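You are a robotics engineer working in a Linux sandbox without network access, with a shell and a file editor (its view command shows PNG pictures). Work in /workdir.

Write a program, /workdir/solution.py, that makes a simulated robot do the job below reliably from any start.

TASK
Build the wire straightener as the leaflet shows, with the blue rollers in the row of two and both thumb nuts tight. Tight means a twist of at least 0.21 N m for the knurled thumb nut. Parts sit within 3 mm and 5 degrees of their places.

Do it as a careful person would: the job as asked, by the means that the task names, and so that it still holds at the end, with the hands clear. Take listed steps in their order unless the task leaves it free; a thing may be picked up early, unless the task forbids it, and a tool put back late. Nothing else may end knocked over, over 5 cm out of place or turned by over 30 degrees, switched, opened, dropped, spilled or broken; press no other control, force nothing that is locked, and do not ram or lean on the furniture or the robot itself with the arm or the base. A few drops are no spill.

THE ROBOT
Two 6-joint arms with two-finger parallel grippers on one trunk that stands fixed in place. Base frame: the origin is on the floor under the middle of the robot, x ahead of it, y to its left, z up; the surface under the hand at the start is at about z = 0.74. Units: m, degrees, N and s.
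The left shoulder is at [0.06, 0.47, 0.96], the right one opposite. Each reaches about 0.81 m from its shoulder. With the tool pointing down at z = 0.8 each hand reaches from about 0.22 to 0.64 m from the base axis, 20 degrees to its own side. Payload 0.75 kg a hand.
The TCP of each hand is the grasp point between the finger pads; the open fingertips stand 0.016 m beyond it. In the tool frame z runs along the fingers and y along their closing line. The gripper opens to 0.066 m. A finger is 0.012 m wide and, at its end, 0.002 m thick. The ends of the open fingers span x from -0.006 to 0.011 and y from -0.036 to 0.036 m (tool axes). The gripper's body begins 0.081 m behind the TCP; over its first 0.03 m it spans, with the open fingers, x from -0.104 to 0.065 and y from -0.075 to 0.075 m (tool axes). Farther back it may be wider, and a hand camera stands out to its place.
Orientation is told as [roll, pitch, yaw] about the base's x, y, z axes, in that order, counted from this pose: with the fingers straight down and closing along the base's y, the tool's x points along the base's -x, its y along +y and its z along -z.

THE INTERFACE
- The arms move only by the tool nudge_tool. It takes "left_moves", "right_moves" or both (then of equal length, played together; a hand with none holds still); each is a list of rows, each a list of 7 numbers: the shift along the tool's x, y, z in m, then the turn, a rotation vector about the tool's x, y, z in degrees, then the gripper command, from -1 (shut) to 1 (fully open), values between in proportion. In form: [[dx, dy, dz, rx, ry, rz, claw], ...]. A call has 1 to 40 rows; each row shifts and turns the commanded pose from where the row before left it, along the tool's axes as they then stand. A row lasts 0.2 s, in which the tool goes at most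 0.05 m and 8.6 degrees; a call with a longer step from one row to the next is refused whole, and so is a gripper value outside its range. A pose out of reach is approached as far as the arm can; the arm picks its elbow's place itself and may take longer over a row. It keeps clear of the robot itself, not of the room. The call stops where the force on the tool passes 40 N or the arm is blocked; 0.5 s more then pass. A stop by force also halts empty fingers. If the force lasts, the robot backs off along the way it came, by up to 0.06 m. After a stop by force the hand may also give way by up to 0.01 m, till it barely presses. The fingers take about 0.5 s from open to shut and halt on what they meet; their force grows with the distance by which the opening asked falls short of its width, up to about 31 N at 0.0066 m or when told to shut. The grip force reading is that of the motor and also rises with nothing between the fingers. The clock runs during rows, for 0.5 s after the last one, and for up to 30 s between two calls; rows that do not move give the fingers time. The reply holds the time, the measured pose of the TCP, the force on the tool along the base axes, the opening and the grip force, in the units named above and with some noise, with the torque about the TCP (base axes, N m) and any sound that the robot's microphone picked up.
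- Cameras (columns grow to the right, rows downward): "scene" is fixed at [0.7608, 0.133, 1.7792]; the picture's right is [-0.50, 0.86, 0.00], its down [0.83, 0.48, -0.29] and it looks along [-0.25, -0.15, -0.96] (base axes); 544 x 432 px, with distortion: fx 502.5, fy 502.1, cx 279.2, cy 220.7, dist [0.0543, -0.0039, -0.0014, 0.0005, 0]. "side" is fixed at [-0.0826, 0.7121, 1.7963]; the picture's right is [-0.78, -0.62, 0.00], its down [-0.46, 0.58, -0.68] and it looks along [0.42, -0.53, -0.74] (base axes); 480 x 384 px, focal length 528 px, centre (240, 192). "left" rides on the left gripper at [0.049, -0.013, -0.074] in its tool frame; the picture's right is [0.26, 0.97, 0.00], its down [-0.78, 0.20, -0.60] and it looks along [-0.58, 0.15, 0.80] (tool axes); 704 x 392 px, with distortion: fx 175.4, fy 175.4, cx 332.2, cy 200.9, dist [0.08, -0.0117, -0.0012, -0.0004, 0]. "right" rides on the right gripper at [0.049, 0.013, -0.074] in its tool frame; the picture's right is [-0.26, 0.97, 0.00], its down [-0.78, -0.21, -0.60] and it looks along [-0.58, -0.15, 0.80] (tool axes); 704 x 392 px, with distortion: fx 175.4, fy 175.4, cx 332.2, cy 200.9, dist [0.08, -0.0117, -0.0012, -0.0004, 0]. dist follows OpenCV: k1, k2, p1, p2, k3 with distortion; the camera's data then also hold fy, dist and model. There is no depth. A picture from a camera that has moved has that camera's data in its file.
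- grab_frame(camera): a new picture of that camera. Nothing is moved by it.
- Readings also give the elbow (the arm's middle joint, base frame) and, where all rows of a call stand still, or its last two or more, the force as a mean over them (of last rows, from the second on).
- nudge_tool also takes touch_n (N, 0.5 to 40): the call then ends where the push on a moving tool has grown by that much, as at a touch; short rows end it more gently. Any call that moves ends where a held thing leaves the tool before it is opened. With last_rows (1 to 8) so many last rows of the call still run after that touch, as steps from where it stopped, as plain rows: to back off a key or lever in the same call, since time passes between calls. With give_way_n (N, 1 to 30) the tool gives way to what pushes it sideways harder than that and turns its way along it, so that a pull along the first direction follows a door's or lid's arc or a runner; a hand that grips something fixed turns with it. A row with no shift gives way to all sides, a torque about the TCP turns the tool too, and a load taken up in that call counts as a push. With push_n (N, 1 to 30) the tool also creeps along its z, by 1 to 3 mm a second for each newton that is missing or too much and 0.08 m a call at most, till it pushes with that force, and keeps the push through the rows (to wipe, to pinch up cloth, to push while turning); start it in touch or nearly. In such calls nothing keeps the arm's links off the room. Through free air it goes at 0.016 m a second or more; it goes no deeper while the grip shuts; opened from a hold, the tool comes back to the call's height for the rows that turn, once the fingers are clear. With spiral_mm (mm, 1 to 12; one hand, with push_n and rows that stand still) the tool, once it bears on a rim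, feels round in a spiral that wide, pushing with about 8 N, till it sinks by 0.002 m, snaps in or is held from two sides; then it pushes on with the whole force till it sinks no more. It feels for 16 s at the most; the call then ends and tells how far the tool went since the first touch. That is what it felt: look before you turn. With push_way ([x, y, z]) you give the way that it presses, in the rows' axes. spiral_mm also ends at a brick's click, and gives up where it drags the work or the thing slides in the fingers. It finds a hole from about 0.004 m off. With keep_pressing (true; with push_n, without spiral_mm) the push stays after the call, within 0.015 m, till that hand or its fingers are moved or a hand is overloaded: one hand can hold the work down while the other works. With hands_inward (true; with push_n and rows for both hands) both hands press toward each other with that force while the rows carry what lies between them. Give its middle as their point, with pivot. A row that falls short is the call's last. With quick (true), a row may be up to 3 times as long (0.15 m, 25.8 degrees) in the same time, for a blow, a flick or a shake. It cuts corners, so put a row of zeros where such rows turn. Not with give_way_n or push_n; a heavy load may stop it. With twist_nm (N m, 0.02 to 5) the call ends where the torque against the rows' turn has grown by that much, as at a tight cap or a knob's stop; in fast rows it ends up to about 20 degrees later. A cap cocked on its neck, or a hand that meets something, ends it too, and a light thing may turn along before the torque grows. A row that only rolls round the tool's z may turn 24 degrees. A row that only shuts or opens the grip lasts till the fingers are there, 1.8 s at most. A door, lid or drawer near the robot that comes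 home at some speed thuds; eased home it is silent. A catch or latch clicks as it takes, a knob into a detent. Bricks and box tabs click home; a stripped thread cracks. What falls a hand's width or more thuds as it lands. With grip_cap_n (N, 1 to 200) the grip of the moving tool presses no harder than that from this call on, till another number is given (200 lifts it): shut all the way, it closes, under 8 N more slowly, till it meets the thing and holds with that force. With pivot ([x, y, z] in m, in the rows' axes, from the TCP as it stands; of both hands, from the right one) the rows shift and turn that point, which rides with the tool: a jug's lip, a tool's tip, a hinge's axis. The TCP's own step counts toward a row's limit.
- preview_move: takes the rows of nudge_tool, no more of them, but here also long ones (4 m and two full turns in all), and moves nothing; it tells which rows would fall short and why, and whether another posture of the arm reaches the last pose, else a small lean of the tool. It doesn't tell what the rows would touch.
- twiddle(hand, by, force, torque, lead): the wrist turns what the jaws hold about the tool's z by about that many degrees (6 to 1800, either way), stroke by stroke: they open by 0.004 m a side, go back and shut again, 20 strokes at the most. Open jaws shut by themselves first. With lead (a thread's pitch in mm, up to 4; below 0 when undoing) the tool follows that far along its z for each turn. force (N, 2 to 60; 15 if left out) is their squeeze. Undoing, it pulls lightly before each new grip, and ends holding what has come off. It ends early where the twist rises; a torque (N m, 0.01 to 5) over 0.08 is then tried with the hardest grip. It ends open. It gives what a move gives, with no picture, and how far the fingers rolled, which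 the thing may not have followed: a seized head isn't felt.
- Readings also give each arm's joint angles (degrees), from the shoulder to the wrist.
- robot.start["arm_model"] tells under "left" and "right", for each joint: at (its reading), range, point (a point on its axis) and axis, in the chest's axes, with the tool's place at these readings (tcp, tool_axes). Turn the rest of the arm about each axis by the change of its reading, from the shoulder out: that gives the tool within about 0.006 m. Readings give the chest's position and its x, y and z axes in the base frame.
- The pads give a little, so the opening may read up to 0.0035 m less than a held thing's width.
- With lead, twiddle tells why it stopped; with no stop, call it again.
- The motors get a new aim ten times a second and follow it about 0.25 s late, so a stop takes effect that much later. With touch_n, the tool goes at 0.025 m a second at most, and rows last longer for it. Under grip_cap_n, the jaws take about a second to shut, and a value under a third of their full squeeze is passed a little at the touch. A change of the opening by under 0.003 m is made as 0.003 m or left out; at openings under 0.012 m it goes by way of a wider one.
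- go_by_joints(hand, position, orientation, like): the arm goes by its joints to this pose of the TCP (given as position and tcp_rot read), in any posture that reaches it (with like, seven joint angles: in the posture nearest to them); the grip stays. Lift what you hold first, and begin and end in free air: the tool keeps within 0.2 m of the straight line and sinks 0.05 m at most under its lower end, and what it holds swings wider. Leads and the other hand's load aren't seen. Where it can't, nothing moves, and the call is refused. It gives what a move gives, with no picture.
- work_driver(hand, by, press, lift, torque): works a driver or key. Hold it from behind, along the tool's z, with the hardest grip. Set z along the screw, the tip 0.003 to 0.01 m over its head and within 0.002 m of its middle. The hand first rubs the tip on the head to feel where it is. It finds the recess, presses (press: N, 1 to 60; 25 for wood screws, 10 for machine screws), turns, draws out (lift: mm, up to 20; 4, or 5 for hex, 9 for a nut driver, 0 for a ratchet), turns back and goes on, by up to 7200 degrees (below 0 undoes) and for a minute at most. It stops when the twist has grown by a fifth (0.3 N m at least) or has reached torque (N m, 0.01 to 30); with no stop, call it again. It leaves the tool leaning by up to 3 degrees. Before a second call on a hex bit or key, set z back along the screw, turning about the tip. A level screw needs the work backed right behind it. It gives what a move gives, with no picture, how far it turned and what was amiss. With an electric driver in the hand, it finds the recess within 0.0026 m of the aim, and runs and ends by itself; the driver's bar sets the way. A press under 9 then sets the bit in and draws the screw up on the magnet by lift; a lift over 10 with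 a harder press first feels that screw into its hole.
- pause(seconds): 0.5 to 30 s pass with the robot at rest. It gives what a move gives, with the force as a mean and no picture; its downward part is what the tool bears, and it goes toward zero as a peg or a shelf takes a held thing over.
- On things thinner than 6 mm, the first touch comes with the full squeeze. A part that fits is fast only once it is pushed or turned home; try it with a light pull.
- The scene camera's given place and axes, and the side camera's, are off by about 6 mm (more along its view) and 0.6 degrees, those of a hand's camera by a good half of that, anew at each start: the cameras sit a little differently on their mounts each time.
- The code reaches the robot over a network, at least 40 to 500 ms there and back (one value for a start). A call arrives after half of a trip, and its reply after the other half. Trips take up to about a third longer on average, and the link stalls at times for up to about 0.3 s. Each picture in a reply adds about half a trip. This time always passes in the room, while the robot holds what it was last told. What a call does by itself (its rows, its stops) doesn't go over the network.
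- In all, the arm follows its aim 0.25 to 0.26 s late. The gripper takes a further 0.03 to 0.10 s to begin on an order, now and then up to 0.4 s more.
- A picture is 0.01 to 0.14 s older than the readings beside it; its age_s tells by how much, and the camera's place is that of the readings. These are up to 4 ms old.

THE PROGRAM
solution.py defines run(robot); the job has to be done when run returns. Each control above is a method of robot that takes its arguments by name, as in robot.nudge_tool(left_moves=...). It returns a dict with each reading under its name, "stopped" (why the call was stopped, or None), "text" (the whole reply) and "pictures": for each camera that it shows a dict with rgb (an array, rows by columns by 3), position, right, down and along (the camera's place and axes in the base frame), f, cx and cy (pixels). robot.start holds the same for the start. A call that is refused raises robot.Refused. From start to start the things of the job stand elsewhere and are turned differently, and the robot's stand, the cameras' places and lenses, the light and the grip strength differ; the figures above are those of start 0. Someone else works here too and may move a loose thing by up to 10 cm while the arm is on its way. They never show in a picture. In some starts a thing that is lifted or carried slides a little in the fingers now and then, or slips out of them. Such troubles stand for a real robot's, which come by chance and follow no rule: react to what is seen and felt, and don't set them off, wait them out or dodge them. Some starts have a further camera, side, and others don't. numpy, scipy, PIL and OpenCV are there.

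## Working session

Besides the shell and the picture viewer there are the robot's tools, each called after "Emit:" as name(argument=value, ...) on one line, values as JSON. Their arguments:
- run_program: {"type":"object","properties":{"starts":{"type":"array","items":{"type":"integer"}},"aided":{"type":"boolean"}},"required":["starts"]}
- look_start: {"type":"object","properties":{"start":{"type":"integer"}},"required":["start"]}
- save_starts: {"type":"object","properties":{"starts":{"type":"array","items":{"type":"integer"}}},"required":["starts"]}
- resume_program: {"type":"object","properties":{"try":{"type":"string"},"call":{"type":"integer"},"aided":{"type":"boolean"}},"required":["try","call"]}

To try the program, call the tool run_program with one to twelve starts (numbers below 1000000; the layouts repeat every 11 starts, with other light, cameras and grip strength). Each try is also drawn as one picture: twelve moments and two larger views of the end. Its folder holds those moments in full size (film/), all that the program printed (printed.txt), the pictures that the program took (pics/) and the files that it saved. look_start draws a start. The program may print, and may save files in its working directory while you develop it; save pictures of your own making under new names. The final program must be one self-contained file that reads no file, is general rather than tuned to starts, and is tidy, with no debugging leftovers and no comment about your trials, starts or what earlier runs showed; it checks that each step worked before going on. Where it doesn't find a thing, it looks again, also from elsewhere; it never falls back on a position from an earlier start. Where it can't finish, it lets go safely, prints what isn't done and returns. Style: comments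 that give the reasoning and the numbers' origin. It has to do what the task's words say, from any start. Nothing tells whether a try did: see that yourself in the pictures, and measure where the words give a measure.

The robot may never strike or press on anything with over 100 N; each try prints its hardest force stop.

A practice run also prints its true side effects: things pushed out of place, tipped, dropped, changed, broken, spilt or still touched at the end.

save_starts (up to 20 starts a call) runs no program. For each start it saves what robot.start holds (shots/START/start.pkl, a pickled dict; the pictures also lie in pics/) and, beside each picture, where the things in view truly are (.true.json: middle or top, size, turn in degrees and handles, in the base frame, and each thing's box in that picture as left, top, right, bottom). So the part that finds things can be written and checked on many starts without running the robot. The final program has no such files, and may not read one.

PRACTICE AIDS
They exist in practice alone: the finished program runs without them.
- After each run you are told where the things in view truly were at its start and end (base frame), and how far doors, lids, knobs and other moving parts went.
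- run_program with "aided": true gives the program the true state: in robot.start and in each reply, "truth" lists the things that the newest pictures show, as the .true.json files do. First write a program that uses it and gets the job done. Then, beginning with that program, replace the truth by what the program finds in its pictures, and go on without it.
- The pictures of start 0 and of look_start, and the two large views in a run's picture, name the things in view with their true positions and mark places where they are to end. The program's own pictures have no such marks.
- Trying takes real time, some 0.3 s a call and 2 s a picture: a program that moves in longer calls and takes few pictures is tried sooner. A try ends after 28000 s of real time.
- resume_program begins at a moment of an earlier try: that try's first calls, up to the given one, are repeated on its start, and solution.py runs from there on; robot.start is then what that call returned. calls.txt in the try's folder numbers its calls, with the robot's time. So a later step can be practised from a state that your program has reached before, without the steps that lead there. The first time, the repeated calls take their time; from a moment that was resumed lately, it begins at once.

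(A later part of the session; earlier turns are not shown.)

Emit:
run_program(starts=[11,1,13,3,26,27,6,29,8,9,10], aided=true)

```text
start 11: the program ran to its end; ended at 144 s after 80 calls; force stops 0; side effects: none; picture: runs/015_start11/film.png
truly, at the start (base frame, m): straightener base middle [0.504, -0.013, 0.77], turned -74.0 degrees; steel axle middle [0.576, 0.393, 0.762], turned -8.0 degrees; flanged bronze bush middle [0.444, 0.262, 0.768], turned 22.0 degrees; white guide roller middle [0.532, -0.225, 0.766], turned 158.0 degrees; steel axle middle [0.644, 0.267, 0.762], turned -125.0 degrees; flanged bronze bush middle [0.438, 0.371, 0.768], turned 150.0 degrees; white guide roller middle [0.432, -0.269, 0.766], turned -94.0 degrees; steel axle middle [0.641, 0.198, 0.762], turned 25.0 degrees; flanged bronze bush middle [0.587, 0.187, 0.768], turned 121.0 degrees; white guide roller middle [0.532, -0.365, 0.766], turned 53.0 degrees; steel axle middle [0.643, 0.39, 0.762], turned 133.0 degrees; flanged bronze bush middle [0.558, 0.144, 0.768], turned 68.0 degrees; blue guide roller middle [0.496, -0.293, 0.766], turned -153.0 degrees; steel axle middle [0.673, 0.157, 0.748], turned 78.0 degrees; flanged bronze bush middle [0.415, 0.199, 0.75], turned -53.0 degrees; blue guide roller middle [0.45, -0.191, 0.766], turned 46.0 degrees
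truly, at the end (base frame, m): straightener base middle [0.504, -0.013, 0.77], turned -74.0 degrees; steel axle middle [0.576, 0.393, 0.762], turned -8.0 degrees; flanged bronze bush middle [0.444, 0.262, 0.768], turned 22.0 degrees; white guide roller middle [0.532, -0.225, 0.766], turned 158.0 degrees; steel axle middle [0.644, 0.267, 0.762], turned -125.0 degrees; flanged bronze bush middle [0.438, 0.371, 0.768], turned 150.0 degrees; white guide roller middle [0.432, -0.269, 0.766], turned -94.0 degrees; steel axle middle [0.641, 0.198, 0.762], turned 25.0 degrees; flanged bronze bush middle [0.587, 0.187, 0.768], turned 121.0 degrees; white guide roller middle [0.532, -0.365, 0.766], turned 53.0 degrees; steel axle middle [0.643, 0.39, 0.762], turned 133.0 degrees; flanged bronze bush middle [0.558, 0.144, 0.768], turned 68.0 degrees; blue guide roller middle [0.496, -0.293, 0.766], turned -153.0 degrees; steel axle middle [0.673, 0.157, 0.748], turned 78.0 degrees; flanged bronze bush middle [0.415, 0.199, 0.75], turned -53.0 degrees; blue guide roller middle [0.45, -0.191, 0.766], turned 46.0 degrees
3 t7 overview {'leaflet': 0.8, 'left': 0.87, 'right': 0.86, 'cloth': 1.0, 'base': 0.85, 'plate': 0.78}
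5 t14 sight base 196 293 4.81 [ -2.5 -23.4  -1. ]
7 t17 sight base 205 310 1.66 [-0.   2.2  1.1]
9 t20 sight base 147 227 1.99 [-1.8  4.3  0.6]
11 t26 sight base 150 217 4.38 [-1.7 -1.  -1. ]
13 t30 sight base 150 225 1.86 [-0.2 -0.2 -0.6]
21 t43 sight right 70 114 3.82 [12.2 -9.4  1.9]
23 t46 sight right 59 71 28 [ 3.9 -1.1  1.9]
25 t49 sight right 30 30 24 [-5.5 -1.6 -0.9]
27 t52 sight right 51 51 13.29 [-2.4  0.7 -1.8]
29 t55 sight right 69 70 6.13 [ 1.9 -0.1 -0.2]
31 t58 sight right 97 140 3.77 [-1.4  0.  -0.8]
33 t61 sight right 140 174 2.66 [-0.1  0.3  0.9]
35 t64 sight right 57 67 1.09 [0.  0.1 0.5]
37 t66 sight right 22 22 2.49 [-1.  -0.  -0.2]
48 t91 sight base 137 206 2.97 [-8.9 -5.4 -2.3]
50 t94 sight base 153 235 2.12 [2.9 0.4 1.6]
52 t98 sight base 162 237 2.68 [ 3.5  0.9 -0.6]
54 t104 sight base 207 305 4.15 [ 1.2 -0.9  0.3]
56 t107 sight base 159 243 1.33 [ 0.  -0.  -0.1]
64 t120 sight left 105 138 8.40 [ 4.4 -1.6 -3.4]
66 t123 sight left 67 78 3.16 [ 0.5 -0.9 -0.8]
68 t126 sight left 26 28 1.77 [ 1.4 -0.3  0.3]
70 t128 sight left 48 51 1.18 [ 0.8  0.2 -0.2]
72 t131 sight left 51 63 0.41 [-0.2 -0.2 -0.4]
74 t134 sight left 101 134 0.59 [ 0.3 -0.2 -0.2]
78 t140 sight left 52 55 0.34 [-0.  -0.1  0.1]
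80 t143 sight left 18.00 19 0.09 [-0.  -0.1  0. ]

start 1: the program ran to its end; ended at 130 s after 80 calls; force stops 0; side effects: none; picture: runs/015_start1/film.png
truly, at the start (base frame, m): straightener base middle [0.56, -0.006, 0.77], turned 19.0 degrees; steel axle middle [0.578, 0.338, 0.768], turned -178.0 degrees; flanged bronze bush middle [0.626, 0.24, 0.768], turned -30.0 degrees; white guide roller middle [0.531, -0.185, 0.757], turned -175.0 degrees; steel axle middle [0.565, 0.388, 0.762], turned -100.0 degrees; flanged bronze bush middle [0.519, 0.222, 0.768], turned -121.0 degrees; white guide roller middle [0.523, -0.263, 0.766], turned 97.0 degrees; steel axle middle [0.395, 0.118, 0.748], turned -126.0 degrees; flanged bronze bush middle [0.417, 0.368, 0.75], turned 154.0 degrees; white guide roller middle [0.539, -0.373, 0.766], turned 51.0 degrees; steel axle middle [0.672, 0.297, 0.748], turned -101.0 degrees; flanged bronze bush middle [0.565, 0.194, 0.768], turned -43.0 degrees; blue guide roller middle [0.534, -0.448, 0.766], turned -166.0 degrees; steel axle middle [0.417, 0.303, 0.762], turned -10.0 degrees; flanged bronze bush middle [0.628, 0.347, 0.768], turned 102.0 degrees; blue guide roller middle [0.463, -0.201, 0.766], turned -78.0 degrees
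truly, at the end (base frame, m): straightener base middle [0.56, -0.006, 0.77], turned 19.0 degrees; steel axle middle [0.578, 0.338, 0.768], turned -178.0 degrees; flanged bronze bush middle [0.626, 0.24, 0.768], turned -30.0 degrees; white guide roller middle [0.531, -0.185, 0.757], turned -175.0 degrees; steel axle middle [0.565, 0.388, 0.762], turned -100.0 degrees; flanged bronze bush middle [0.519, 0.222, 0.768], turned -121.0 degrees; white guide roller middle [0.523, -0.263, 0.766], turned 97.0 degrees; steel axle middle [0.395, 0.118, 0.748], turned -126.0 degrees; flanged bronze bush middle [0.417, 0.368, 0.75], turned 154.0 degrees; white guide roller middle [0.539, -0.373, 0.766], turned 51.0 degrees; steel axle middle [0.672, 0.297, 0.748], turned -101.0 degrees; flanged bronze bush middle [0.565, 0.194, 0.768], turned -43.0 degrees; blue guide roller middle [0.534, -0.448, 0.766], turned -166.0 degrees; steel axle middle [0.417, 0.303, 0.762], turned -10.0 degrees; flanged bronze bush middle [0.628, 0.347, 0.768], turned 102.0 degrees; blue guide roller middle [0.463, -0.201, 0.766], turned -78.0 degrees
3 t7 overview {'leaflet': 0.88, 'left': 0.88, 'right': 0.79, 'cloth': 1.0, 'base': 0.86, 'plate': 0.9}
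5 t13 sight base 186 233 0.63 [-6.4 -2.9 -3.6]
7 t16 sight base 188 231 2.40 [-2.9 -0.5 -2.7]
9 t20 sight base 246 291 2.04 [-1.4  1.3 -1.3]
11 t25 sight base 225 274 1.42 [0.4 0.4 0.1]
13 t28 sight base 250 308 1.60 [-0.2  0.5  0.1]
23 t42 sight right 55 68 0.64 [ 3.3 -2.  -0.9]
25 t45 sight right 35 39 37 [-6.5  0.1 -1.2]
27 t48 sight right 50 57 19.03 [-3.6  0.3 -1.2]
29 t50 sight right 41 76 11.85 [ 2.  -1.2 -0.7]
35 t58 sight right 49 85 9.64 [-0.5 -2.2  0.1]
37 t61 sight right 40 41 4.17 [-1.3 -1.  -0.3]
48 t82 sight base 202 242 4.29 [-0.1 -3.1 -7.9]
50 t86 sight base 259 320 4.87 [-1.5 -0.8 -0.1]
52 t89 sight base 196 217 1.96 [-1.9  0.8 -0.4]
54 t94 sight base 195 234 1.44 [-0.2 -0.4  0.1]
56 t97 sight base 195 237 1.22 [ 0.9 -0.1  0.7]
58 t101 sight left 12.86 14 0.84 [-7.5  1.1  0. ]
60 t104 sight left 64 67 1.73 [-9.3  2.   0.3]
66 t111 sight left 77 87 2.86 [-0.4  0.8 -0.1]
68 t114 sight left 40 46 1.22 [ 0.7 -0.1  0.3]
70 t117 sight left 41 57 0.23 [ 0.   0.  -0.4]
72 t119 sight left 69 72 0.68 [-0.3 -0.1 -0.3]
74 t122 sight left 105 128 0.31 [ 0.1 -0.2  0.7]

start 13: the program ran to its end; ended at 141 s after 80 calls; force stops 0; side effects: none; picture: runs/015_start13/film.png
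truly, at the start (base frame, m): straightener base middle [0.556, 0.005, 0.77], turned 8.0 degrees; steel axle middle [0.633, 0.491, 0.762], turned -171.0 degrees; flanged bronze bush middle [0.417, 0.308, 0.768], turned -58.0 degrees; white guide roller middle [0.454, -0.141, 0.766], turned -62.0 degrees; steel axle middle [0.643, 0.389, 0.762], turned 93.0 degrees; flanged bronze bush middle [0.615, 0.183, 0.749], turned -166.0 degrees; white guide roller middle [0.465, -0.199, 0.766], turned 174.0 degrees; steel axle middle [0.548, 0.326, 0.768], turned -18.0 degrees; flanged bronze bush middle [0.365, 0.383, 0.749], turned -78.0 degrees; white guide roller middle [0.53, -0.268, 0.766], turned 53.0 degrees; steel axle middle [0.463, 0.492, 0.762], turned -84.0 degrees; flanged bronze bush middle [0.418, 0.234, 0.768], turned 157.0 degrees; blue guide roller middle [0.529, -0.198, 0.766], turned -74.0 degrees; steel axle middle [0.565, 0.228, 0.768], turned 139.0 degrees; flanged bronze bush middle [0.518, 0.164, 0.749], turned -175.0 degrees; blue guide roller middle [0.381, -0.102, 0.748], turned -162.0 degrees
truly, at the end (base frame, m): straightener base middle [0.556, 0.005, 0.77], turned 8.0 degrees; steel axle middle [0.633, 0.491, 0.762], turned -171.0 degrees; flanged bronze bush middle [0.417, 0.308, 0.768], turned -58.0 degrees; white guide roller middle [0.454, -0.141, 0.766], turned -62.0 degrees; steel axle middle [0.643, 0.389, 0.762], turned 93.0 degrees; flanged bronze bush middle [0.615, 0.183, 0.749], turned -166.0 degrees; white guide roller middle [0.465, -0.199, 0.766], turned 174.0 degrees; steel axle middle [0.548, 0.326, 0.768], turned -18.0 degrees; flanged bronze bush middle [0.365, 0.383, 0.749], turned -78.0 degrees; white guide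 roller middle [0.53, -0.268, 0.766], turned 53.0 degrees; steel axle middle [0.463, 0.492, 0.762], turned -84.0 degrees; flanged bronze bush middle [0.418, 0.234, 0.768], turned 157.0 degrees; blue guide roller middle [0.529, -0.198, 0.766], turned -74.0 degrees; steel axle middle [0.565, 0.228, 0.768], turned 139.0 degrees; flanged bronze bush middle [0.518, 0.164, 0.749], turned -175.0 degrees; blue guide roller middle [0.381, -0.102, 0.748], turned -162.0 degrees
3 t7 overview {'leaflet': 0.83, 'left': 0.9, 'right': 0.87, 'cloth': 1.0, 'base': 0.88, 'plate': 0.89}
5 t14 sight base 213 257 1.41 [11.8  1.4  2.9]
7 t17 sight base 187 232 2.01 [-1.1 -1.9 -2.1]
9 t21 sight base 217 254 1.73 [ 0.7 -2.1 -1.2]
11 t26 sight base 268 343 0.55 [-0.1  0.2  0.2]
13 t30 sight base 278 340 2.75 [-0.4  0.5  0.2]
15 t34 sight right 11.00 11 1.99 [ 1.4 -5.2 -0.1]
17 t37 sight right 65 79 1.10 [ 7.5 -2.7  0. ]
21 t43 sight right 109 174 9.35 [-3.3  0.5  1.3]
23 t46 sight right 81 88 4.34 [-1.2  0.4  0.3]
25 t48 sight right 46 46 40 [-5.9  0.4 -0.8]
27 t51 sight right 50 50 34 [-5.8  0.1 -0.8]
29 t54 sight right 55 66 7.76 [ 1.5 -1.   0.3]
31 t57 sight right 76 135 8.91 [-1.8 -1.6 -0. ]
48 t88 sight base 207 244 1.60 [ 0.7 -8.7  2.4]
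50 t92 sight base 273 342 4.18 [1.5 0.6 0.7]
52 t95 sight base 197 223 6.16 [ 6.3  4.2 -0.6]
54 t101 sight base 192 221 0.48 [-0.2 -0.3  0.5]
56 t104 sight base 171 220 0.73 [ 0.3 -0.5  0.4]
64 t117 sight left 94 105 0.20 [1.1 0.5 0.1]
66 t120 sight left 73 77 0.82 [-0.4 -0.5 -0.1]
68 t122 sight left 1.00 1 0.05 [0.2 0.  0. ]
70 t125 sight left 13.95 16 0.84 [ 0.4 -0.9  0.5]
72 t128 sight left 72 77 0.77 [-0.  -0.4  0.6]
74 t131 sight left 131 161 1.88 [ 0.5  0.4 -0.2]
76 t134 sight left 146 189 1.01 [-0.1 -0.2 -0.8]
78 t137 sight left 33 45 0.62 [ 0.2 -0.3 -0.3]
80 t140 sight left 0.00 0 0.00 [0. 0. 0.]

start 3: the program ran to its end; ended at 137 s after 80 calls; force stops 0; side effects: none; picture: runs/015_start3/film.png
truly, at the start (base frame, m): straightener base middle [0.552, -0.052, 0.77], turned 168.0 degrees; steel axle middle [0.418, 0.389, 0.762], turned 94.0 degrees; flanged bronze bush middle [0.625, 0.105, 0.75], turned 175.0 degrees; white guide roller middle [0.455, -0.169, 0.748], turned -11.0 degrees; steel axle middle [0.641, 0.327, 0.762], turned 41.0 degrees; flanged bronze bush middle [0.404, 0.124, 0.75], turned 103.0 degrees; white guide roller middle [0.468, -0.295, 0.766], turned 173.0 degrees; steel axle middle [0.58, 0.394, 0.762], turned 7.0 degrees; flanged bronze bush middle [0.642, 0.152, 0.75], turned -165.0 degrees; white guide roller middle [0.531, -0.375, 0.766], turned 27.0 degrees; steel axle middle [0.588, 0.073, 0.748], turned 8.0 degrees; flanged bronze bush middle [0.624, 0.195, 0.768], turned 2.0 degrees; blue guide roller middle [0.532, -0.295, 0.766], turned -75.0 degrees; steel axle middle [0.643, 0.273, 0.762], turned 102.0 degrees; flanged bronze bush middle [0.644, 0.39, 0.749], turned -52.0 degrees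; blue guide roller middle [0.393, -0.215, 0.748], turned 26.0 degrees
truly, at the end (base frame, m): straightener base middle [0.552, -0.052, 0.77], turned 168.0 degrees; steel axle middle [0.418, 0.389, 0.762], turned 94.0 degrees; flanged bronze bush middle [0.625, 0.105, 0.75], turned 175.0 degrees; white guide roller middle [0.455, -0.169, 0.748], turned -11.0 degrees; steel axle middle [0.641, 0.327, 0.762], turned 41.0 degrees; flanged bronze bush middle [0.404, 0.124, 0.75], turned 103.0 degrees; white guide roller middle [0.468, -0.295, 0.766], turned 173.0 degrees; steel axle middle [0.58, 0.394, 0.762], turned 7.0 degrees; flanged bronze bush middle [0.642, 0.152, 0.75], turned -165.0 degrees; white guide roller middle [0.531, -0.375, 0.766], turned 27.0 degrees; steel axle middle [0.588, 0.073, 0.748], turned 8.0 degrees; flanged bronze bush middle [0.624, 0.195, 0.768], turned 2.0 degrees; blue guide roller middle [0.532, -0.295, 0.766], turned -75.0 degrees; steel axle middle [0.643, 0.273, 0.762], turned 102.0 degrees; flanged bronze bush middle [0.644, 0.39, 0.749], turned -52.0 degrees; blue guide roller middle [0.393, -0.215, 0.748], turned 26.0 degrees
3 t6 overview {'leaflet': 0.8, 'left': 0.86, 'right': 0.89, 'cloth': 1.0, 'base': 0.83, 'plate': 0.81}
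5 t12 sight base 204 241 0.89 [-0.6  7.6 -1.4]
7 t16 sight base 195 229 4.09 [-2.5 -2.2 -2.8]
9 t19 sight base 204 244 0.63 [-1.   0.  -0.7]
11 t25 sight base 302 357 2.14 [0.2 0.8 0.2]
13 t28 sight base 245 276 0.87 [0.7 0.4 0.5]
23 t44 sight right 65 72 0.71 [-3.2  4.1 -0.2]
25 t47 sight right 36 36 32 [-6.1  1.3 -0.6]
27 t50 sight right 52 55 14.17 [-3.  -0.8  1. ]
29 t52 sight right 73 76 8.60 [ 1.3 -1.7 -0.2]
31 t55 sight right 74 139 16.81 [ 2.3 -1.9 -1.4]
33 t58 sight right 104 180 9.18 [ 1.  -2.1  1.5]
35 t61 sight right 84 96 2.86 [-0.4  0.9 -0.2]
37 t64 sight right 32 32 15.23 [-2.3 -0.  -0.7]
48 t87 sight base 177 226 3.24 [ -5.5  18.7 -16.6]
50 t91 sight base 278 357 6.16 [ 3.6  3.8 -0.6]
52 t93 sight base 286 354 2.78 [-1.6 -1.3 -0.5]
54 t98 sight base 190 233 4.33 [ 0.8 -1.7  0.5]
56 t101 sight base 211 247 2.18 [-0.4  0.6 -0.5]
58 t106 sight left 6.28 9 0.52 [ 4.8 -2.7 -0. ]
60 t108 sight left 57 62 2.39 [6.4 9.7 0.3]
64 t114 sight left 137 147 5.32 [-1.6 -1.7  1.7]
66 t117 sight left 76 82 0.78 [-0.  -0.3  0.3]
68 t119 sight left 30 36 3.26 [1.3 0.5 0.5]
70 t122 sight left 40 53 2.35 [-0.1  0.3 -1.3]
72 t125 sight left 61 67 2.90 [-1.1 -0.  -0.3]
74 t128 sight left 114 131 1.12 [-0.4 -0.3  0.5]

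start 26: the program ran to its end; ended at 122 s after 80 calls; force stops 0; side effects: none; picture: runs/015_start26/film.png
truly, at the start (base frame, m): straightener base middle [0.484, 0.08, 0.77], turned 165.0 degrees; steel axle middle [0.64, 0.432, 0.762], turned 125.0 degrees; flanged bronze bush middle [0.565, 0.392, 0.768], turned 109.0 degrees; white guide roller middle [0.451, -0.039, 0.748], turned -45.0 degrees; steel axle middle [0.602, 0.473, 0.748], turned 146.0 degrees; flanged bronze bush middle [0.657, 0.274, 0.75], turned -90.0 degrees; white guide roller middle [0.474, -0.265, 0.766], turned 172.0 degrees; steel axle middle [0.652, 0.19, 0.751], turned 75.0 degrees; flanged bronze bush middle [0.531, 0.303, 0.768], turned -65.0 degrees; white guide roller middle [0.544, -0.414, 0.766], turned -88.0 degrees; steel axle middle [0.417, 0.431, 0.762], turned -63.0 degrees; flanged bronze bush middle [0.539, 0.444, 0.75], turned 37.0 degrees; blue guide roller middle [0.538, -0.241, 0.766], turned -30.0 degrees; steel axle middle [0.47, 0.442, 0.762], turned 143.0 degrees; flanged bronze bush middle [0.457, 0.206, 0.768], turned 151.0 degrees; blue guide roller middle [0.472, -0.161, 0.766], turned 67.0 degrees
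truly, at the end (base frame, m): straightener base middle [0.484, 0.08, 0.77], turned 165.0 degrees; steel axle middle [0.64, 0.432, 0.762], turned 125.0 degrees; flanged bronze bush middle [0.565, 0.392, 0.768], turned 109.0 degrees; white guide roller middle [0.451, -0.039, 0.748], turned -45.0 degrees; steel axle middle [0.602, 0.473, 0.748], turned 146.0 degrees; flanged bronze bush middle [0.657, 0.274, 0.75], turned -90.0 degrees; white guide roller middle [0.474, -0.265, 0.766], turned 172.0 degrees; steel axle middle [0.652, 0.19, 0.751], turned 75.0 degrees; flanged bronze bush middle [0.531, 0.303, 0.768], turned -65.0 degrees; white guide roller middle [0.544, -0.414, 0.766], turned -88.0 degrees; steel axle middle [0.417, 0.431, 0.762], turned -63.0 degrees; flanged bronze bush middle [0.539, 0.444, 0.75], turned 37.0 degrees; blue guide roller middle [0.538, -0.241, 0.766], turned -30.0 degrees; steel axle middle [0.47, 0.442, 0.762], turned 143.0 degrees; flanged bronze bush middle [0.457, 0.206, 0.768], turned 151.0 degrees; blue guide roller middle [0.472, -0.161, 0.766], turned 67.0 degrees
3 t6 overview {'leaflet': 0.73, 'left': 0.88, 'right': 0.84, 'cloth': 1.0, 'base': 0.85, 'plate': 0.77}
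5 t12 sight base 222 270 1.44 [ 0.6 -2.8 -7.9]
7 t15 sight base 180 229 3.22 [-3.9  1.8  0.5]
9 t18 sight base 176 215 0.90 [ 0.6 -1.6  0.4]
11 t24 sight base 277 333 0.19 [ 0.2 -0.   0.1]
13 t26 sight base 169 207 1.47 [-0.7  0.1 -0.4]
21 t38 sight right 99 144 1.18 [5.3 1.6 1.1]
23 t40 sight right 46 78 1.19 [-0.5  0.6 -0.1]
25 t43 sight right 42 45 2.60 [1.3 0.5 0.5]
27 t45 sight right 53 55 3.79 [-1.6  0.3  0.2]
29 t48 sight right 56 68 16.69 [ 3.  -0.2  0.5]
35 t55 sight right 29 47 1.18 [-0.1  0.5  0.5]
37 t57 sight right 26 26 6.46 [-1.8 -0.2 -0.6]
48 t77 sight base 183 207 3.48 [-13.9  11.6  -1.8]
50 t80 sight base 215 257 1.49 [ 1.6  1.  -0.9]
52 t83 sight base 252 301 1.20 [1.7 0.8 0.1]
54 t88 sight base 199 229 0.66 [ 0.  -0.5  0.5]
56 t92 sight base 212 245 2.17 [ 0.6 -0.6  0.3]
64 t103 sight left 95 97 1.35 [2.4 8.5 0.9]
66 t105 sight left 78 91 0.97 [-0.1 -0.5  0.2]
68 t108 sight left 21 23 0.42 [-0.4  0.6 -0.1]
70 t110 sight left 49 52 0.36 [-0.5  0.5 -0.2]
72 t112 sight left 66 73 0.32 [-0.2  0.3 -0.1]
74 t115 sight left 140 155 1.98 [0.5 0.1 1. ]
76 t117 sight left 158 173 1.29 [ 0.1 -0.7  0.1]
78 t120 sight left 73 74 0.19 [-0.  -0.1  0.2]
80 t122 sight left 34 35 0.06 [0.1 0.  0. ]

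start 27: the program ran to its end; ended at 106 s after 80 calls; force stops 0; side effects: none; picture: runs/015_start27/film.png
truly, at the start (base frame, m): straightener base middle [0.546, -0.059, 0.77], turned 36.0 degrees; steel axle middle [0.561, 0.343, 0.762], turned 64.0 degrees; flanged bronze bush middle [0.491, 0.354, 0.749], turned 6.0 degrees; white guide roller middle [0.493, -0.193, 0.748], turned -78.0 degrees; steel axle middle [0.438, 0.223, 0.748], turned 52.0 degrees; flanged bronze bush middle [0.561, 0.166, 0.768], turned 6.0 degrees; white guide roller middle [0.444, -0.362, 0.748], turned 117.0 degrees; steel axle middle [0.713, 0.358, 0.748], turned -88.0 degrees; flanged bronze bush middle [0.614, 0.243, 0.768], turned 74.0 degrees; white guide roller middle [0.588, -0.431, 0.766], turned 53.0 degrees; steel axle middle [0.57, 0.03, 0.748], turned 149.0 degrees; flanged bronze bush middle [0.455, 0.101, 0.749], turned 43.0 degrees; blue guide roller middle [0.588, -0.361, 0.766], turned -75.0 degrees; steel axle middle [0.693, 0.194, 0.762], turned -112.0 degrees; flanged bronze bush middle [0.676, 0.29, 0.768], turned 39.0 degrees; blue guide roller middle [0.571, -0.238, 0.748], turned 46.0 degrees
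truly, at the end (base frame, m): straightener base middle [0.546, -0.059, 0.77], turned 36.0 degrees; steel axle middle [0.561, 0.343, 0.762], turned 64.0 degrees; flanged bronze bush middle [0.491, 0.354, 0.749], turned 6.0 degrees; white guide roller middle [0.493, -0.193, 0.748], turned -78.0 degrees; steel axle middle [0.438, 0.223, 0.748], turned 52.0 degrees; flanged bronze bush middle [0.561, 0.166, 0.768], turned 6.0 degrees; white guide roller middle [0.444, -0.362, 0.748], turned 117.0 degrees; steel axle middle [0.713, 0.358, 0.748], turned -88.0 degrees; flanged bronze bush middle [0.614, 0.243, 0.768], turned 74.0 degrees; white guide roller middle [0.588, -0.431, 0.766], turned 53.0 degrees; steel axle middle [0.57, 0.03, 0.748], turned 149.0 degrees; flanged bronze bush middle [0.455, 0.101, 0.749], turned 43.0 degrees; blue guide roller middle [0.588, -0.361, 0.766], turned -75.0 degrees; steel axle middle [0.693, 0.194, 0.762], turned -112.0 degrees; flanged bronze bush middle [0.676, 0.29, 0.768], turned 39.0 degrees; blue guide roller middle [0.571, -0.238, 0.748], turned 46.0 degrees
3 t6 overview {'leaflet': 0.79, 'left': 0.89, 'right': 0.86, 'cloth': 1.0, 'base': 0.86, 'plate': 0.87}
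5 t12 sight base 200 230 1.60 [  0.9 -14.4  -6.1]
7 t14 sight base 199 231 3.47 [-1.   0.7 -2.1]
9 t17 sight base 268 311 1.71 [ 0.4 -0.2 -1. ]
11 t22 sight base 216 248 4.08 [1.9 0.5 0.4]
13 t25 sight base 280 330 1.98 [-0.9  0.1 -0.4]
23 t36 sight right 71 97 3.75 [19.1 -5.2  0.9]
27 t40 sight right 44 77 3.00 [0.4 2.1 1.4]
29 t42 sight right 80 167 18.77 [-3.5  1.   0.5]
35 t48 sight right 51 126 8.43 [-1.9  0.1  1. ]
37 t50 sight right 25 68 0.77 [0.5 0.1 0.4]
48 t68 sight base 267 340 3.70 [ 0.  -9.6  4.2]
50 t71 sight base 183 205 1.08 [ 2.3 -0.5  1.4]
52 t73 sight base 182 223 1.22 [-1.5 -1.9  0.8]
54 t78 sight base 196 231 1.37 [-0.  0. -0.]
56 t80 sight base 183 224 1.33 [ 0.2 -0.4  0.8]
58 t83 sight left 29 33 0.17 [-2.4  1.8  0.1]
60 t85 sight left 80 90 1.53 [ 0.1 -0.9 -0.3]
66 t91 sight left 113 123 2.43 [-0.2 -0.6  0.6]
68 t93 sight left 57 63 1.86 [-0.6  0.5  0.4]
70 t95 sight left 59 69 0.62 [-0.3  0.1 -0.2]
72 t97 sight left 106 119 4.36 [-1.1  0.7 -0.4]

start 6: the program ran to its end; ended at 117 s after 80 calls; force stops 0; side effects: none; picture: runs/015_start6/film.png
truly, at the start (base frame, m): straightener base middle [0.527, 0.05, 0.77], turned 79.0 degrees; steel axle middle [0.517, 0.479, 0.768], turned -165.0 degrees; flanged bronze bush middle [0.392, 0.306, 0.749], turned 153.0 degrees; white guide roller middle [0.532, -0.125, 0.766], turned 158.0 degrees; steel axle middle [0.575, 0.207, 0.762], turned 151.0 degrees; flanged bronze bush middle [0.463, 0.511, 0.75], turned -4.0 degrees; white guide roller middle [0.468, -0.195, 0.766], turned 173.0 degrees; steel axle middle [0.437, 0.148, 0.762], turned -125.0 degrees; flanged bronze bush middle [0.411, 0.413, 0.768], turned 74.0 degrees; white guide roller middle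 [0.43, -0.363, 0.758], turned 6.0 degrees; steel axle middle [0.62, 0.206, 0.762], turned 19.0 degrees; flanged bronze bush middle [0.557, 0.388, 0.768], turned -13.0 degrees; blue guide roller middle [0.534, -0.363, 0.757], turned 81.0 degrees; steel axle middle [0.644, 0.267, 0.762], turned -144.0 degrees; flanged bronze bush middle [0.4, 0.362, 0.768], turned 140.0 degrees; blue guide roller middle [0.419, -0.13, 0.758], turned -55.0 degrees
truly, at the end (base frame, m): straightener base middle [0.527, 0.05, 0.77], turned 79.0 degrees; steel axle middle [0.517, 0.479, 0.768], turned -165.0 degrees; flanged bronze bush middle [0.392, 0.306, 0.749], turned 153.0 degrees; white guide roller middle [0.532, -0.125, 0.766], turned 158.0 degrees; steel axle middle [0.575, 0.207, 0.762], turned 151.0 degrees; flanged bronze bush middle [0.463, 0.511, 0.75], turned -4.0 degrees; white guide roller middle [0.468, -0.195, 0.766], turned 173.0 degrees; steel axle middle [0.437, 0.148, 0.762], turned -125.0 degrees; flanged bronze bush middle [0.411, 0.413, 0.768], turned 74.0 degrees; white guide roller middle [0.43, -0.363, 0.758], turned 6.0 degrees; steel axle middle [0.62, 0.206, 0.762], turned 19.0 degrees; flanged bronze bush middle [0.557, 0.388, 0.768], turned -13.0 degrees; blue guide roller middle [0.534, -0.363, 0.757], turned 81.0 degrees; steel axle middle [0.644, 0.267, 0.762], turned -144.0 degrees; flanged bronze bush middle [0.4, 0.362, 0.768], turned 140.0 degrees; blue guide roller middle [0.419, -0.13, 0.758], turned -55.0 degrees
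3 t7 overview {'leaflet': 0.77, 'left': 0.88, 'right': 0.78, 'cloth': 1.0, 'base': 0.86, 'plate': 0.86}
5 t13 sight base 194 237 1.14 [ 1.6 -9.8 -0. ]
7 t16 sight base 269 352 7.16 [ 3.6 -2.  -0.5]
9 t19 sight base 210 245 2.17 [ 0.4  0.3 -0.4]
11 t24 sight base 182 232 1.46 [-0.8  0.4 -0.4]
13 t26 sight base 196 249 1.39 [-0.3 -0.3  0.1]
15 t31 sight right 15.14 16 1.29 [ 2.1 -4.9 -0.1]
17 t33 sight right 51 59 0.80 [ 7.8 -1.9  0.1]
21 t37 sight right 92 172 3.29 [-2.1  1.3 -0.4]
23 t40 sight right 78 92 2.41 [-1.  -0.2 -0.3]
25 t42 sight right 52 52 55 [-6.5  0.  -0.7]
27 t44 sight right 59 59 51 [-6.7  0.3 -1. ]
29 t46 sight right 48 66 4.55 [-1.9  0.2 -0.7]
31 t48 sight right 46 118 2.86 [ 0.9 -0.6  0.9]
48 t74 sight base 284 340 2.74 [ 2.5  3.1 -2.9]
50 t77 sight base 201 230 5.99 [ 3.3 -1.8  4.1]
52 t80 sight base 199 226 3.42 [ 4.2  3.8 -0.5]
54 t85 sight base 278 326 0.48 [ 0.1 -0.1 -0.1]
56 t88 sight base 194 228 3.00 [ 0.1 -0.9  0.6]
66 t101 sight left 65 66 2.43 [  5.1 -10.6   0.2]
70 t105 sight left 19.54 20 0.51 [-0.3 -1.   0.3]
72 t108 sight left 76 81 3.21 [-0.9 -0.9  1.5]
74 t110 sight left 147 161 0.23 [ 0.  -0.  -0.1]
76 t112 sight left 149 161 0.99 [-0.3  0.3 -0.4]
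78 t115 sight left 56 58 0.49 [-0.2  0.3 -0.2]
80 t117 sight left 0.00 0 0.00 [0. 0. 0.]

start 29: the program ran to its end; ended at 105 s after 80 calls; force stops 0; side effects: none; picture: runs/015_start29/film.png
truly, at the start (base frame, m): straightener base middle [0.545, -0.066, 0.77], turned -91.0 degrees; steel axle middle [0.386, 0.261, 0.748], turned -86.0 degrees; flanged bronze bush middle [0.415, 0.156, 0.75], turned 147.0 degrees; white guide roller middle [0.438, -0.227, 0.766], turned 5.0 degrees; steel axle middle [0.42, 0.205, 0.762], turned -58.0 degrees; flanged bronze bush middle [0.565, 0.247, 0.768], turned 154.0 degrees; white guide roller middle [0.445, -0.306, 0.766], turned 87.0 degrees; steel axle middle [0.572, 0.427, 0.748], turned 140.0 degrees; flanged bronze bush middle [0.542, 0.184, 0.768], turned -18.0 degrees; white guide roller middle [0.527, -0.393, 0.766], turned -79.0 degrees; steel axle middle [0.641, 0.229, 0.762], turned -114.0 degrees; flanged bronze bush middle [0.464, 0.132, 0.768], turned 73.0 degrees; blue guide roller middle [0.532, -0.295, 0.766], turned -75.0 degrees; steel axle middle [0.644, 0.33, 0.762], turned 64.0 degrees; flanged bronze bush middle [0.635, 0.11, 0.75], turned 4.0 degrees; blue guide roller middle [0.386, -0.21, 0.748], turned -96.0 degrees
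truly, at the end (base frame, m): straightener base middle [0.545, -0.066, 0.77], turned -91.0 degrees; steel axle middle [0.386, 0.261, 0.748], turned -86.0 degrees; flanged bronze bush middle [0.415, 0.156, 0.75], turned 147.0 degrees; white guide roller middle [0.438, -0.227, 0.766], turned 5.0 degrees; steel axle middle [0.42, 0.205, 0.762], turned -58.0 degrees; flanged bronze bush middle [0.565, 0.247, 0.768], turned 154.0 degrees; white guide roller middle [0.445, -0.306, 0.766], turned 87.0 degrees; steel axle middle [0.572, 0.427, 0.748], turned 140.0 degrees; flanged bronze bush middle [0.542, 0.184, 0.768], turned -18.0 degrees; white guide roller middle [0.527, -0.393, 0.766], turned -79.0 degrees; steel axle middle [0.641, 0.229, 0.762], turned -114.0 degrees; flanged bronze bush middle [0.464, 0.132, 0.768], turned 73.0 degrees; blue guide roller middle [0.532, -0.295, 0.766], turned -75.0 degrees; steel axle middle [0.644, 0.33, 0.762], turned 64.0 degrees; flanged bronze bush middle [0.635, 0.11, 0.75], turned 4.0 degrees; blue guide roller middle [0.386, -0.21, 0.748], turned -96.0 degrees
3 t6 overview {'leaflet': 0.85, 'left': 0.88, 'right': 0.87, 'cloth': 1.0, 'base': 0.69, 'plate': 0.86}
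5 t12 sight base 167 238 9.28 [  2.6 -17.2   2.8]
7 t14 sight base 253 348 8.23 [2.8 3.5 4. ]
9 t17 sight base 157 224 7.51 [-4.2  3.6  1.1]
11 t22 sight base 145 219 6.98 [0.7 0.8 2.6]
13 t25 sight base 154 225 0.54 [0.1 0.7 0.2]
21 t34 sight right 59 164 13.78 [25.9  1.6  2.2]
23 t36 sight right 17.23 73 2.74 [ 0.  -1.8 -0.2]
25 t38 sight right 6.35 39 0.63 [-1.1 -0.9 -0.2]
27 t40 sight right 4.82 52 1.28 [-1.9 -2.1 -0.7]
29 t42 sight right 12.56 65 1.02 [-1.1 -1.2 -0.7]
31 t44 sight right 34 136 1.35 [-1.  -0.6 -0.6]
35 t48 sight right 13.53 68 1.08 [-1.3  1.6 -0.1]
37 t50 sight right 2.44 25 0.28 [ 0.3 -1.1 -0.1]
48 t69 sight base 174 254 4.66 [-6.6  9.1 -1.9]
50 t72 sight base 158 231 2.44 [ 0.6  3.1 -0.6]
52 t73 sight base 158 230 1.40 [-1.4 -0.4 -0.4]
54 t77 sight base 227 335 4.06 [0.1 1.2 0. ]
56 t80 sight base 163 234 1.34 [ 0.3 -0.4  0.6]
64 t89 sight left 133 139 3.29 [ 13.2 -10.6   0.8]
66 t91 sight left 78 83 0.73 [-0.2  0.2  0.3]
68 t93 sight left 32 34 0.66 [0.3 0.7 0. ]
70 t95 sight left 49 53 0.33 [-0.1  0.2 -0.5]
72 t97 sight left 61 69 0.65 [-0.2 -0.3 -0.4]
74 t99 sight left 126 133 0.61 [ 0.1 -0.4 -0.3]
78 t103 sight left 55 57 0.83 [-0.2 -0.4 -0. ]
80 t105 sight left 19.00 19 0.09 [ 0.1 -0.1  0.1]

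start 8: the program ran to its end; ended at 113 s after 80 calls; force stops 0; side effects: none; picture: runs/015_start8/film.png
truly, at the start (base frame, m): straightener base middle [0.572, -0.053, 0.77], turned 130.0 degrees; steel axle middle [0.644, 0.285, 0.762], turned -46.0 degrees; flanged bronze bush middle [0.404, 0.292, 0.749], turned -89.0 degrees; white guide roller middle [0.534, -0.235, 0.766], turned 157.0 degrees; steel axle middle [0.509, 0.111, 0.762], turned 144.0 degrees; flanged bronze bush middle [0.594, 0.136, 0.768], turned 12.0 degrees; white guide roller middle [0.47, -0.304, 0.766], turned 172.0 degrees; steel axle middle [0.552, 0.425, 0.748], turned 144.0 degrees; flanged bronze bush middle [0.59, 0.336, 0.768], turned 7.0 degrees; white guide roller middle [0.533, -0.375, 0.766], turned 52.0 degrees; steel axle middle [0.595, 0.393, 0.762], turned 174.0 degrees; flanged bronze bush middle [0.549, 0.196, 0.768], turned -14.0 degrees; blue guide roller middle [0.532, -0.484, 0.758], turned 0.0 degrees; steel axle middle [0.644, 0.138, 0.762], turned -86.0 degrees; flanged bronze bush middle [0.462, 0.092, 0.75], turned -5.0 degrees; blue guide roller middle [0.421, -0.237, 0.758], turned 116.0 degrees
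truly, at the end (base frame, m): straightener base middle [0.572, -0.053, 0.77], turned 130.0 degrees; steel axle middle [0.644, 0.285, 0.762], turned -46.0 degrees; flanged bronze bush middle [0.404, 0.292, 0.749], turned -89.0 degrees; white guide roller middle [0.534, -0.235, 0.766], turned 157.0 degrees; steel axle middle [0.509, 0.111, 0.762], turned 144.0 degrees; flanged bronze bush middle [0.594, 0.136, 0.768], turned 12.0 degrees; white guide roller middle [0.47, -0.304, 0.766], turned 172.0 degrees; steel axle middle [0.552, 0.425, 0.748], turned 144.0 degrees; flanged bronze bush middle [0.59, 0.336, 0.768], turned 7.0 degrees; white guide roller middle [0.533, -0.375, 0.766], turned 52.0 degrees; steel axle middle [0.595, 0.393, 0.762], turned 174.0 degrees; flanged bronze bush middle [0.549, 0.196, 0.768], turned -14.0 degrees; blue guide roller middle [0.532, -0.484, 0.758], turned 0.0 degrees; steel axle middle [0.644, 0.138, 0.762], turned -86.0 degrees; flanged bronze bush middle [0.462, 0.092, 0.75], turned -5.0 degrees; blue guide roller middle [0.421, -0.237, 0.758], turned 116.0 degrees
3 t7 overview {'leaflet': 0.75, 'left': 0.89, 'right': 0.8, 'cloth': 1.0, 'base': 0.85, 'plate': 0.87}
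5 t12 sight base 279 335 3.19 [-3.   4.6 -0.2]
7 t15 sight base 204 235 0.93 [-2.2  0.6 -1.3]
9 t18 sight base 193 232 2.13 [ 3.  -4.1  0.5]
11 t23 sight base 197 210 1.38 [-0.1 -0.5  0. ]
13 t26 sight base 196 227 0.31 [-0.2 -0.  -0. ]
23 t38 sight right 86 96 1.90 [-0.4 -4.8  0.7]
25 t40 sight right 31 31 23 [-6.4 -0.5 -0. ]
27 t43 sight right 52 52 8.38 [-2.6 -0.5  0.2]
29 t45 sight right 67 75 4.95 [ 0.8 -1.  -1.1]
31 t47 sight right 77 146 11.54 [ 1.3 -1.4 -2.3]
33 t49 sight right 102 181 5.18 [0.8 0.2 1. ]
35 t52 sight right 71 86 1.21 [-0.1 -0.   0.3]
37 t54 sight right 29 29 8.78 [-1.8 -0.6 -0.5]
48 t74 sight base 191 240 4.83 [-0.7 -1.6 -0.3]
50 t77 sight base 203 253 2.94 [0.6 0.1 0.2]
52 t78 sight base 211 256 1.40 [-1.1 -1.   0.1]
54 t83 sight base 264 321 3.51 [ 1.   0.2 -0.1]
56 t86 sight base 265 330 3.90 [ 1.   1.3 -0.1]
64 t95 sight left 129 137 1.29 [-6.9 -0.4 -0.9]
66 t98 sight left 73 83 0.79 [ 0.5  0.  -0.1]
68 t100 sight left 31 35 1.11 [0.5 0.7 0. ]
70 t102 sight left 49 53 0.40 [ 0.1  0.1 -0.4]
72 t104 sight left 62 68 1.99 [-0.7 -0.4 -0.2]
74 t106 sight left 119 130 0.20 [-0.3  0.  -0. ]
78 t111 sight left 52 54 1.01 [-0.3 -0.  -0.1]
80 t113 sight left 21 22 0.18 [-0.1 -0.  -0. ]

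start 9: the program ran to its end; ended at 123 s after 80 calls; force stops 0; side effects: none; picture: runs/015_start9/film.png
truly, at the start (base frame, m): straightener base middle [0.517, 0.054, 0.77], turned 56.0 degrees; steel axle middle [0.429, 0.205, 0.762], turned 10.0 degrees; flanged bronze bush middle [0.537, 0.464, 0.768], turned -137.0 degrees; white guide roller middle [0.534, -0.118, 0.766], turned 160.0 degrees; steel axle middle [0.416, 0.483, 0.762], turned 43.0 degrees; flanged bronze bush middle [0.433, 0.42, 0.768], turned -153.0 degrees; white guide roller middle [0.472, -0.19, 0.766], turned 175.0 degrees; steel axle middle [0.639, 0.49, 0.762], turned 64.0 degrees; flanged bronze bush middle [0.55, 0.35, 0.768], turned 41.0 degrees; white guide roller middle [0.541, -0.289, 0.766], turned 159.0 degrees; steel axle middle [0.636, 0.178, 0.748], turned -30.0 degrees; flanged bronze bush middle [0.594, 0.355, 0.768], turned -141.0 degrees; blue guide roller middle [0.543, -0.353, 0.758], turned 1.0 degrees; steel axle middle [0.644, 0.421, 0.762], turned 4.0 degrees; flanged bronze bush middle [0.431, 0.276, 0.768], turned 159.0 degrees; blue guide roller middle [0.403, -0.095, 0.748], turned -94.0 degrees
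truly, at the end (base frame, m): straightener base middle [0.517, 0.054, 0.77], turned 56.0 degrees; steel axle middle [0.429, 0.205, 0.762], turned 10.0 degrees; flanged bronze bush middle [0.537, 0.464, 0.768], turned -137.0 degrees; white guide roller middle [0.534, -0.118, 0.766], turned 160.0 degrees; steel axle middle [0.416, 0.483, 0.762], turned 43.0 degrees; flanged bronze bush middle [0.433, 0.42, 0.768], turned -153.0 degrees; white guide roller middle [0.472, -0.19, 0.766], turned 175.0 degrees; steel axle middle [0.639, 0.49, 0.762], turned 64.0 degrees; flanged bronze bush middle [0.55, 0.35, 0.768], turned 41.0 degrees; white guide roller middle [0.541, -0.289, 0.766], turned 159.0 degrees; steel axle middle [0.636, 0.178, 0.748], turned -30.0 degrees; flanged bronze bush middle [0.594, 0.355, 0.768], turned -141.0 degrees; blue guide roller middle [0.543, -0.353, 0.758], turned 1.0 degrees; steel axle middle [0.644, 0.421, 0.762], turned 4.0 degrees; flanged bronze bush middle [0.431, 0.276, 0.768], turned 159.0 degrees; blue guide roller middle [0.403, -0.095, 0.748], turned -94.0 degrees
3 t6 overview {'leaflet': 0.87, 'left': 0.87, 'right': 0.82, 'cloth': 1.0, 'base': 0.86, 'plate': 0.89}
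5 t13 sight base 199 237 1.24 [ 1.3 -0.4 -6.2]
7 t16 sight base 280 327 5.36 [-1.7 -3.6 -4. ]
9 t19 sight base 301 348 1.99 [ 1.1 -1.3  0.7]
11 t24 sight base 214 249 1.47 [0.2 1.  0.5]
13 t27 sight base 274 319 0.84 [-0.3 -0.4 -0.4]
15 t31 sight right 24 28 0.37 [-2.8  6.1 -0. ]
17 t33 sight right 57 64 1.71 [3.2 5.6 0.5]
23 t40 sight right 77 96 7.74 [-3.1 -0.4  0.9]
25 t43 sight right 53 57 48 [-6.5 -0.1  0.5]
27 t45 sight right 59 65 30 [-5.8  0.3 -3.5]
29 t47 sight right 43 70 10.14 [ 1.3 -1.2  1.3]
48 t78 sight base 303 365 7.06 [  7.9 -12.7  -0.9]
50 t81 sight base 229 256 4.47 [-2.6 -3.7  0.5]
52 t84 sight base 193 233 6.47 [-5.5 -0.8  0.4]
54 t89 sight base 225 263 1.38 [ 0.2 -0.5  0.3]
56 t92 sight base 187 235 0.86 [ 0.6 -0.8  0.9]
66 t106 sight left 80 82 1.48 [-5.8  3.7  0.4]
68 t108 sight left 22 23 0.66 [1.  0.2 0. ]
70 t110 sight left 50 55 0.65 [0.4 0.2 0.5]
72 t113 sight left 83 91 1.14 [-0.5 -0.2 -0.3]
74 t115 sight left 131 170 1.79 [ 0.1 -0.2 -1. ]
76 t118 sight left 121 160 0.24 [ 0.   0.1 -0.1]
78 t120 sight left 58 72 0.78 [-0.2  0.5  0.1]
80 t123 sight left 41 48 0.53 [0.1 0.4 0.1]

start 10: the program ran to its end; ended at 108 s after 80 calls; force stops 0; side effects: none; picture: runs/015_start10/film.png
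truly, at the start (base frame, m): straightener base middle [0.548, 0.001, 0.77], turned 0.0 degrees; steel axle middle [0.575, 0.35, 0.768], turned -180.0 degrees; flanged bronze bush middle [0.529, 0.227, 0.768], turned 179.0 degrees; white guide roller middle [0.506, -0.165, 0.748], turned -143.0 degrees; steel axle middle [0.554, 0.106, 0.762], turned -74.0 degrees; flanged bronze bush middle [0.636, 0.399, 0.749], turned -16.0 degrees; white guide roller middle [0.462, -0.285, 0.766], turned 5.0 degrees; steel axle middle [0.537, 0.395, 0.762], turned -23.0 degrees; flanged bronze bush middle [0.483, 0.223, 0.768], turned 7.0 degrees; white guide roller middle [0.529, -0.475, 0.758], turned -178.0 degrees; steel axle middle [0.672, 0.284, 0.748], turned -90.0 degrees; flanged bronze bush middle [0.433, 0.342, 0.768], turned -169.0 degrees; blue guide roller middle [0.537, -0.297, 0.766], turned -76.0 degrees; steel axle middle [0.639, 0.2, 0.762], turned 116.0 degrees; flanged bronze bush middle [0.463, 0.294, 0.768], turned -114.0 degrees; blue guide roller middle [0.436, -0.151, 0.748], turned -69.0 degrees
truly, at the end (base frame, m): straightener base middle [0.548, 0.001, 0.77], turned 0.0 degrees; steel axle middle [0.575, 0.35, 0.768], turned -180.0 degrees; flanged bronze bush middle [0.529, 0.227, 0.768], turned 179.0 degrees; white guide roller middle [0.506, -0.165, 0.748], turned -143.0 degrees; steel axle middle [0.554, 0.106, 0.762], turned -74.0 degrees; flanged bronze bush middle [0.636, 0.399, 0.749], turned -16.0 degrees; white guide roller middle [0.462, -0.285, 0.766], turned 5.0 degrees; steel axle middle [0.537, 0.395, 0.762], turned -23.0 degrees; flanged bronze bush middle [0.483, 0.223, 0.768], turned 7.0 degrees; white guide roller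 middle [0.529, -0.475, 0.758], turned -178.0 degrees; steel axle middle [0.672, 0.284, 0.748], turned -90.0 degrees; flanged bronze bush middle [0.433, 0.342, 0.768], turned -169.0 degrees; blue guide roller middle [0.537, -0.297, 0.766], turned -76.0 degrees; steel axle middle [0.639, 0.2, 0.762], turned 116.0 degrees; flanged bronze bush middle [0.463, 0.294, 0.768], turned -114.0 degrees; blue guide roller middle [0.436, -0.151, 0.748], turned -69.0 degrees
3 t7 overview {'leaflet': 0.76, 'left': 0.87, 'right': 0.89, 'cloth': 1.0, 'base': 0.82, 'plate': 0.85}
5 t12 sight base 204 246 1.16 [-2.9  7.6  2.1]
7 t15 sight base 185 232 0.75 [0.2 0.4 1. ]
9 t18 sight base 204 239 2.40 [-2.   5.   0.3]
11 t22 sight base 220 261 0.96 [0.1 0.7 0.1]
13 t25 sight base 248 301 2.88 [-0.7 -1.1 -0.1]
23 t37 sight right 58 67 1.50 [10.1  8.3  0.3]
25 t39 sight right 31 32 28 [-7.9 -0.9  0.9]
27 t41 sight right 53 53 11.46 [-2.8 -0.5 -1.2]
29 t43 sight right 67 75 6.36 [ 1.6 -0.7 -1.1]
31 t45 sight right 86 146 7.50 [0.4 1.6 1.5]
33 t47 sight right 102 181 8.43 [-0.2 -1.3  0.2]
35 t49 sight right 50 79 3.47 [ 0.2  0.2 -0.8]
37 t51 sight right 25 30 3.01 [-1.   0.3 -0.3]
48 t70 sight base 195 226 4.80 [-12.6   9.   -0.8]
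50 t72 sight base 234 279 3.18 [ 1.   2.6 -2.3]
52 t75 sight base 245 279 0.89 [ 1.1  2.2 -0.3]
54 t79 sight base 191 229 1.38 [ 0.2  0.7 -0.1]
56 t82 sight base 204 243 1.26 [-0.5  0.7 -0.7]
58 t86 sight left 0.00 0 0.00 [0. 0. 0.]
60 t88 sight left 47 53 1.89 [ 8.8 12.3  0.2]
64 t92 sight left 129 139 0.83 [-0.9 -0.6  0. ]
66 t94 sight left 75 82 1.32 [-0.7 -0.5 -0. ]
68 t95 sight left 32 34 0.11 [0.2 0.  0.1]
70 t98 sight left 48 52 0.03 [0.1 0.1 0. ]
72 t99 sight left 64 67 0.87 [-0.5 -0.2  0.2]
74 t102 sight left 118 135 0.81 [ 0.  -0.3  0.1]
78 t106 sight left 54 56 0.69 [ 0.2 -0.2  0.2]
80 t108 sight left 20 20 0.42 [-0.4 -0.1 -0.1]
```

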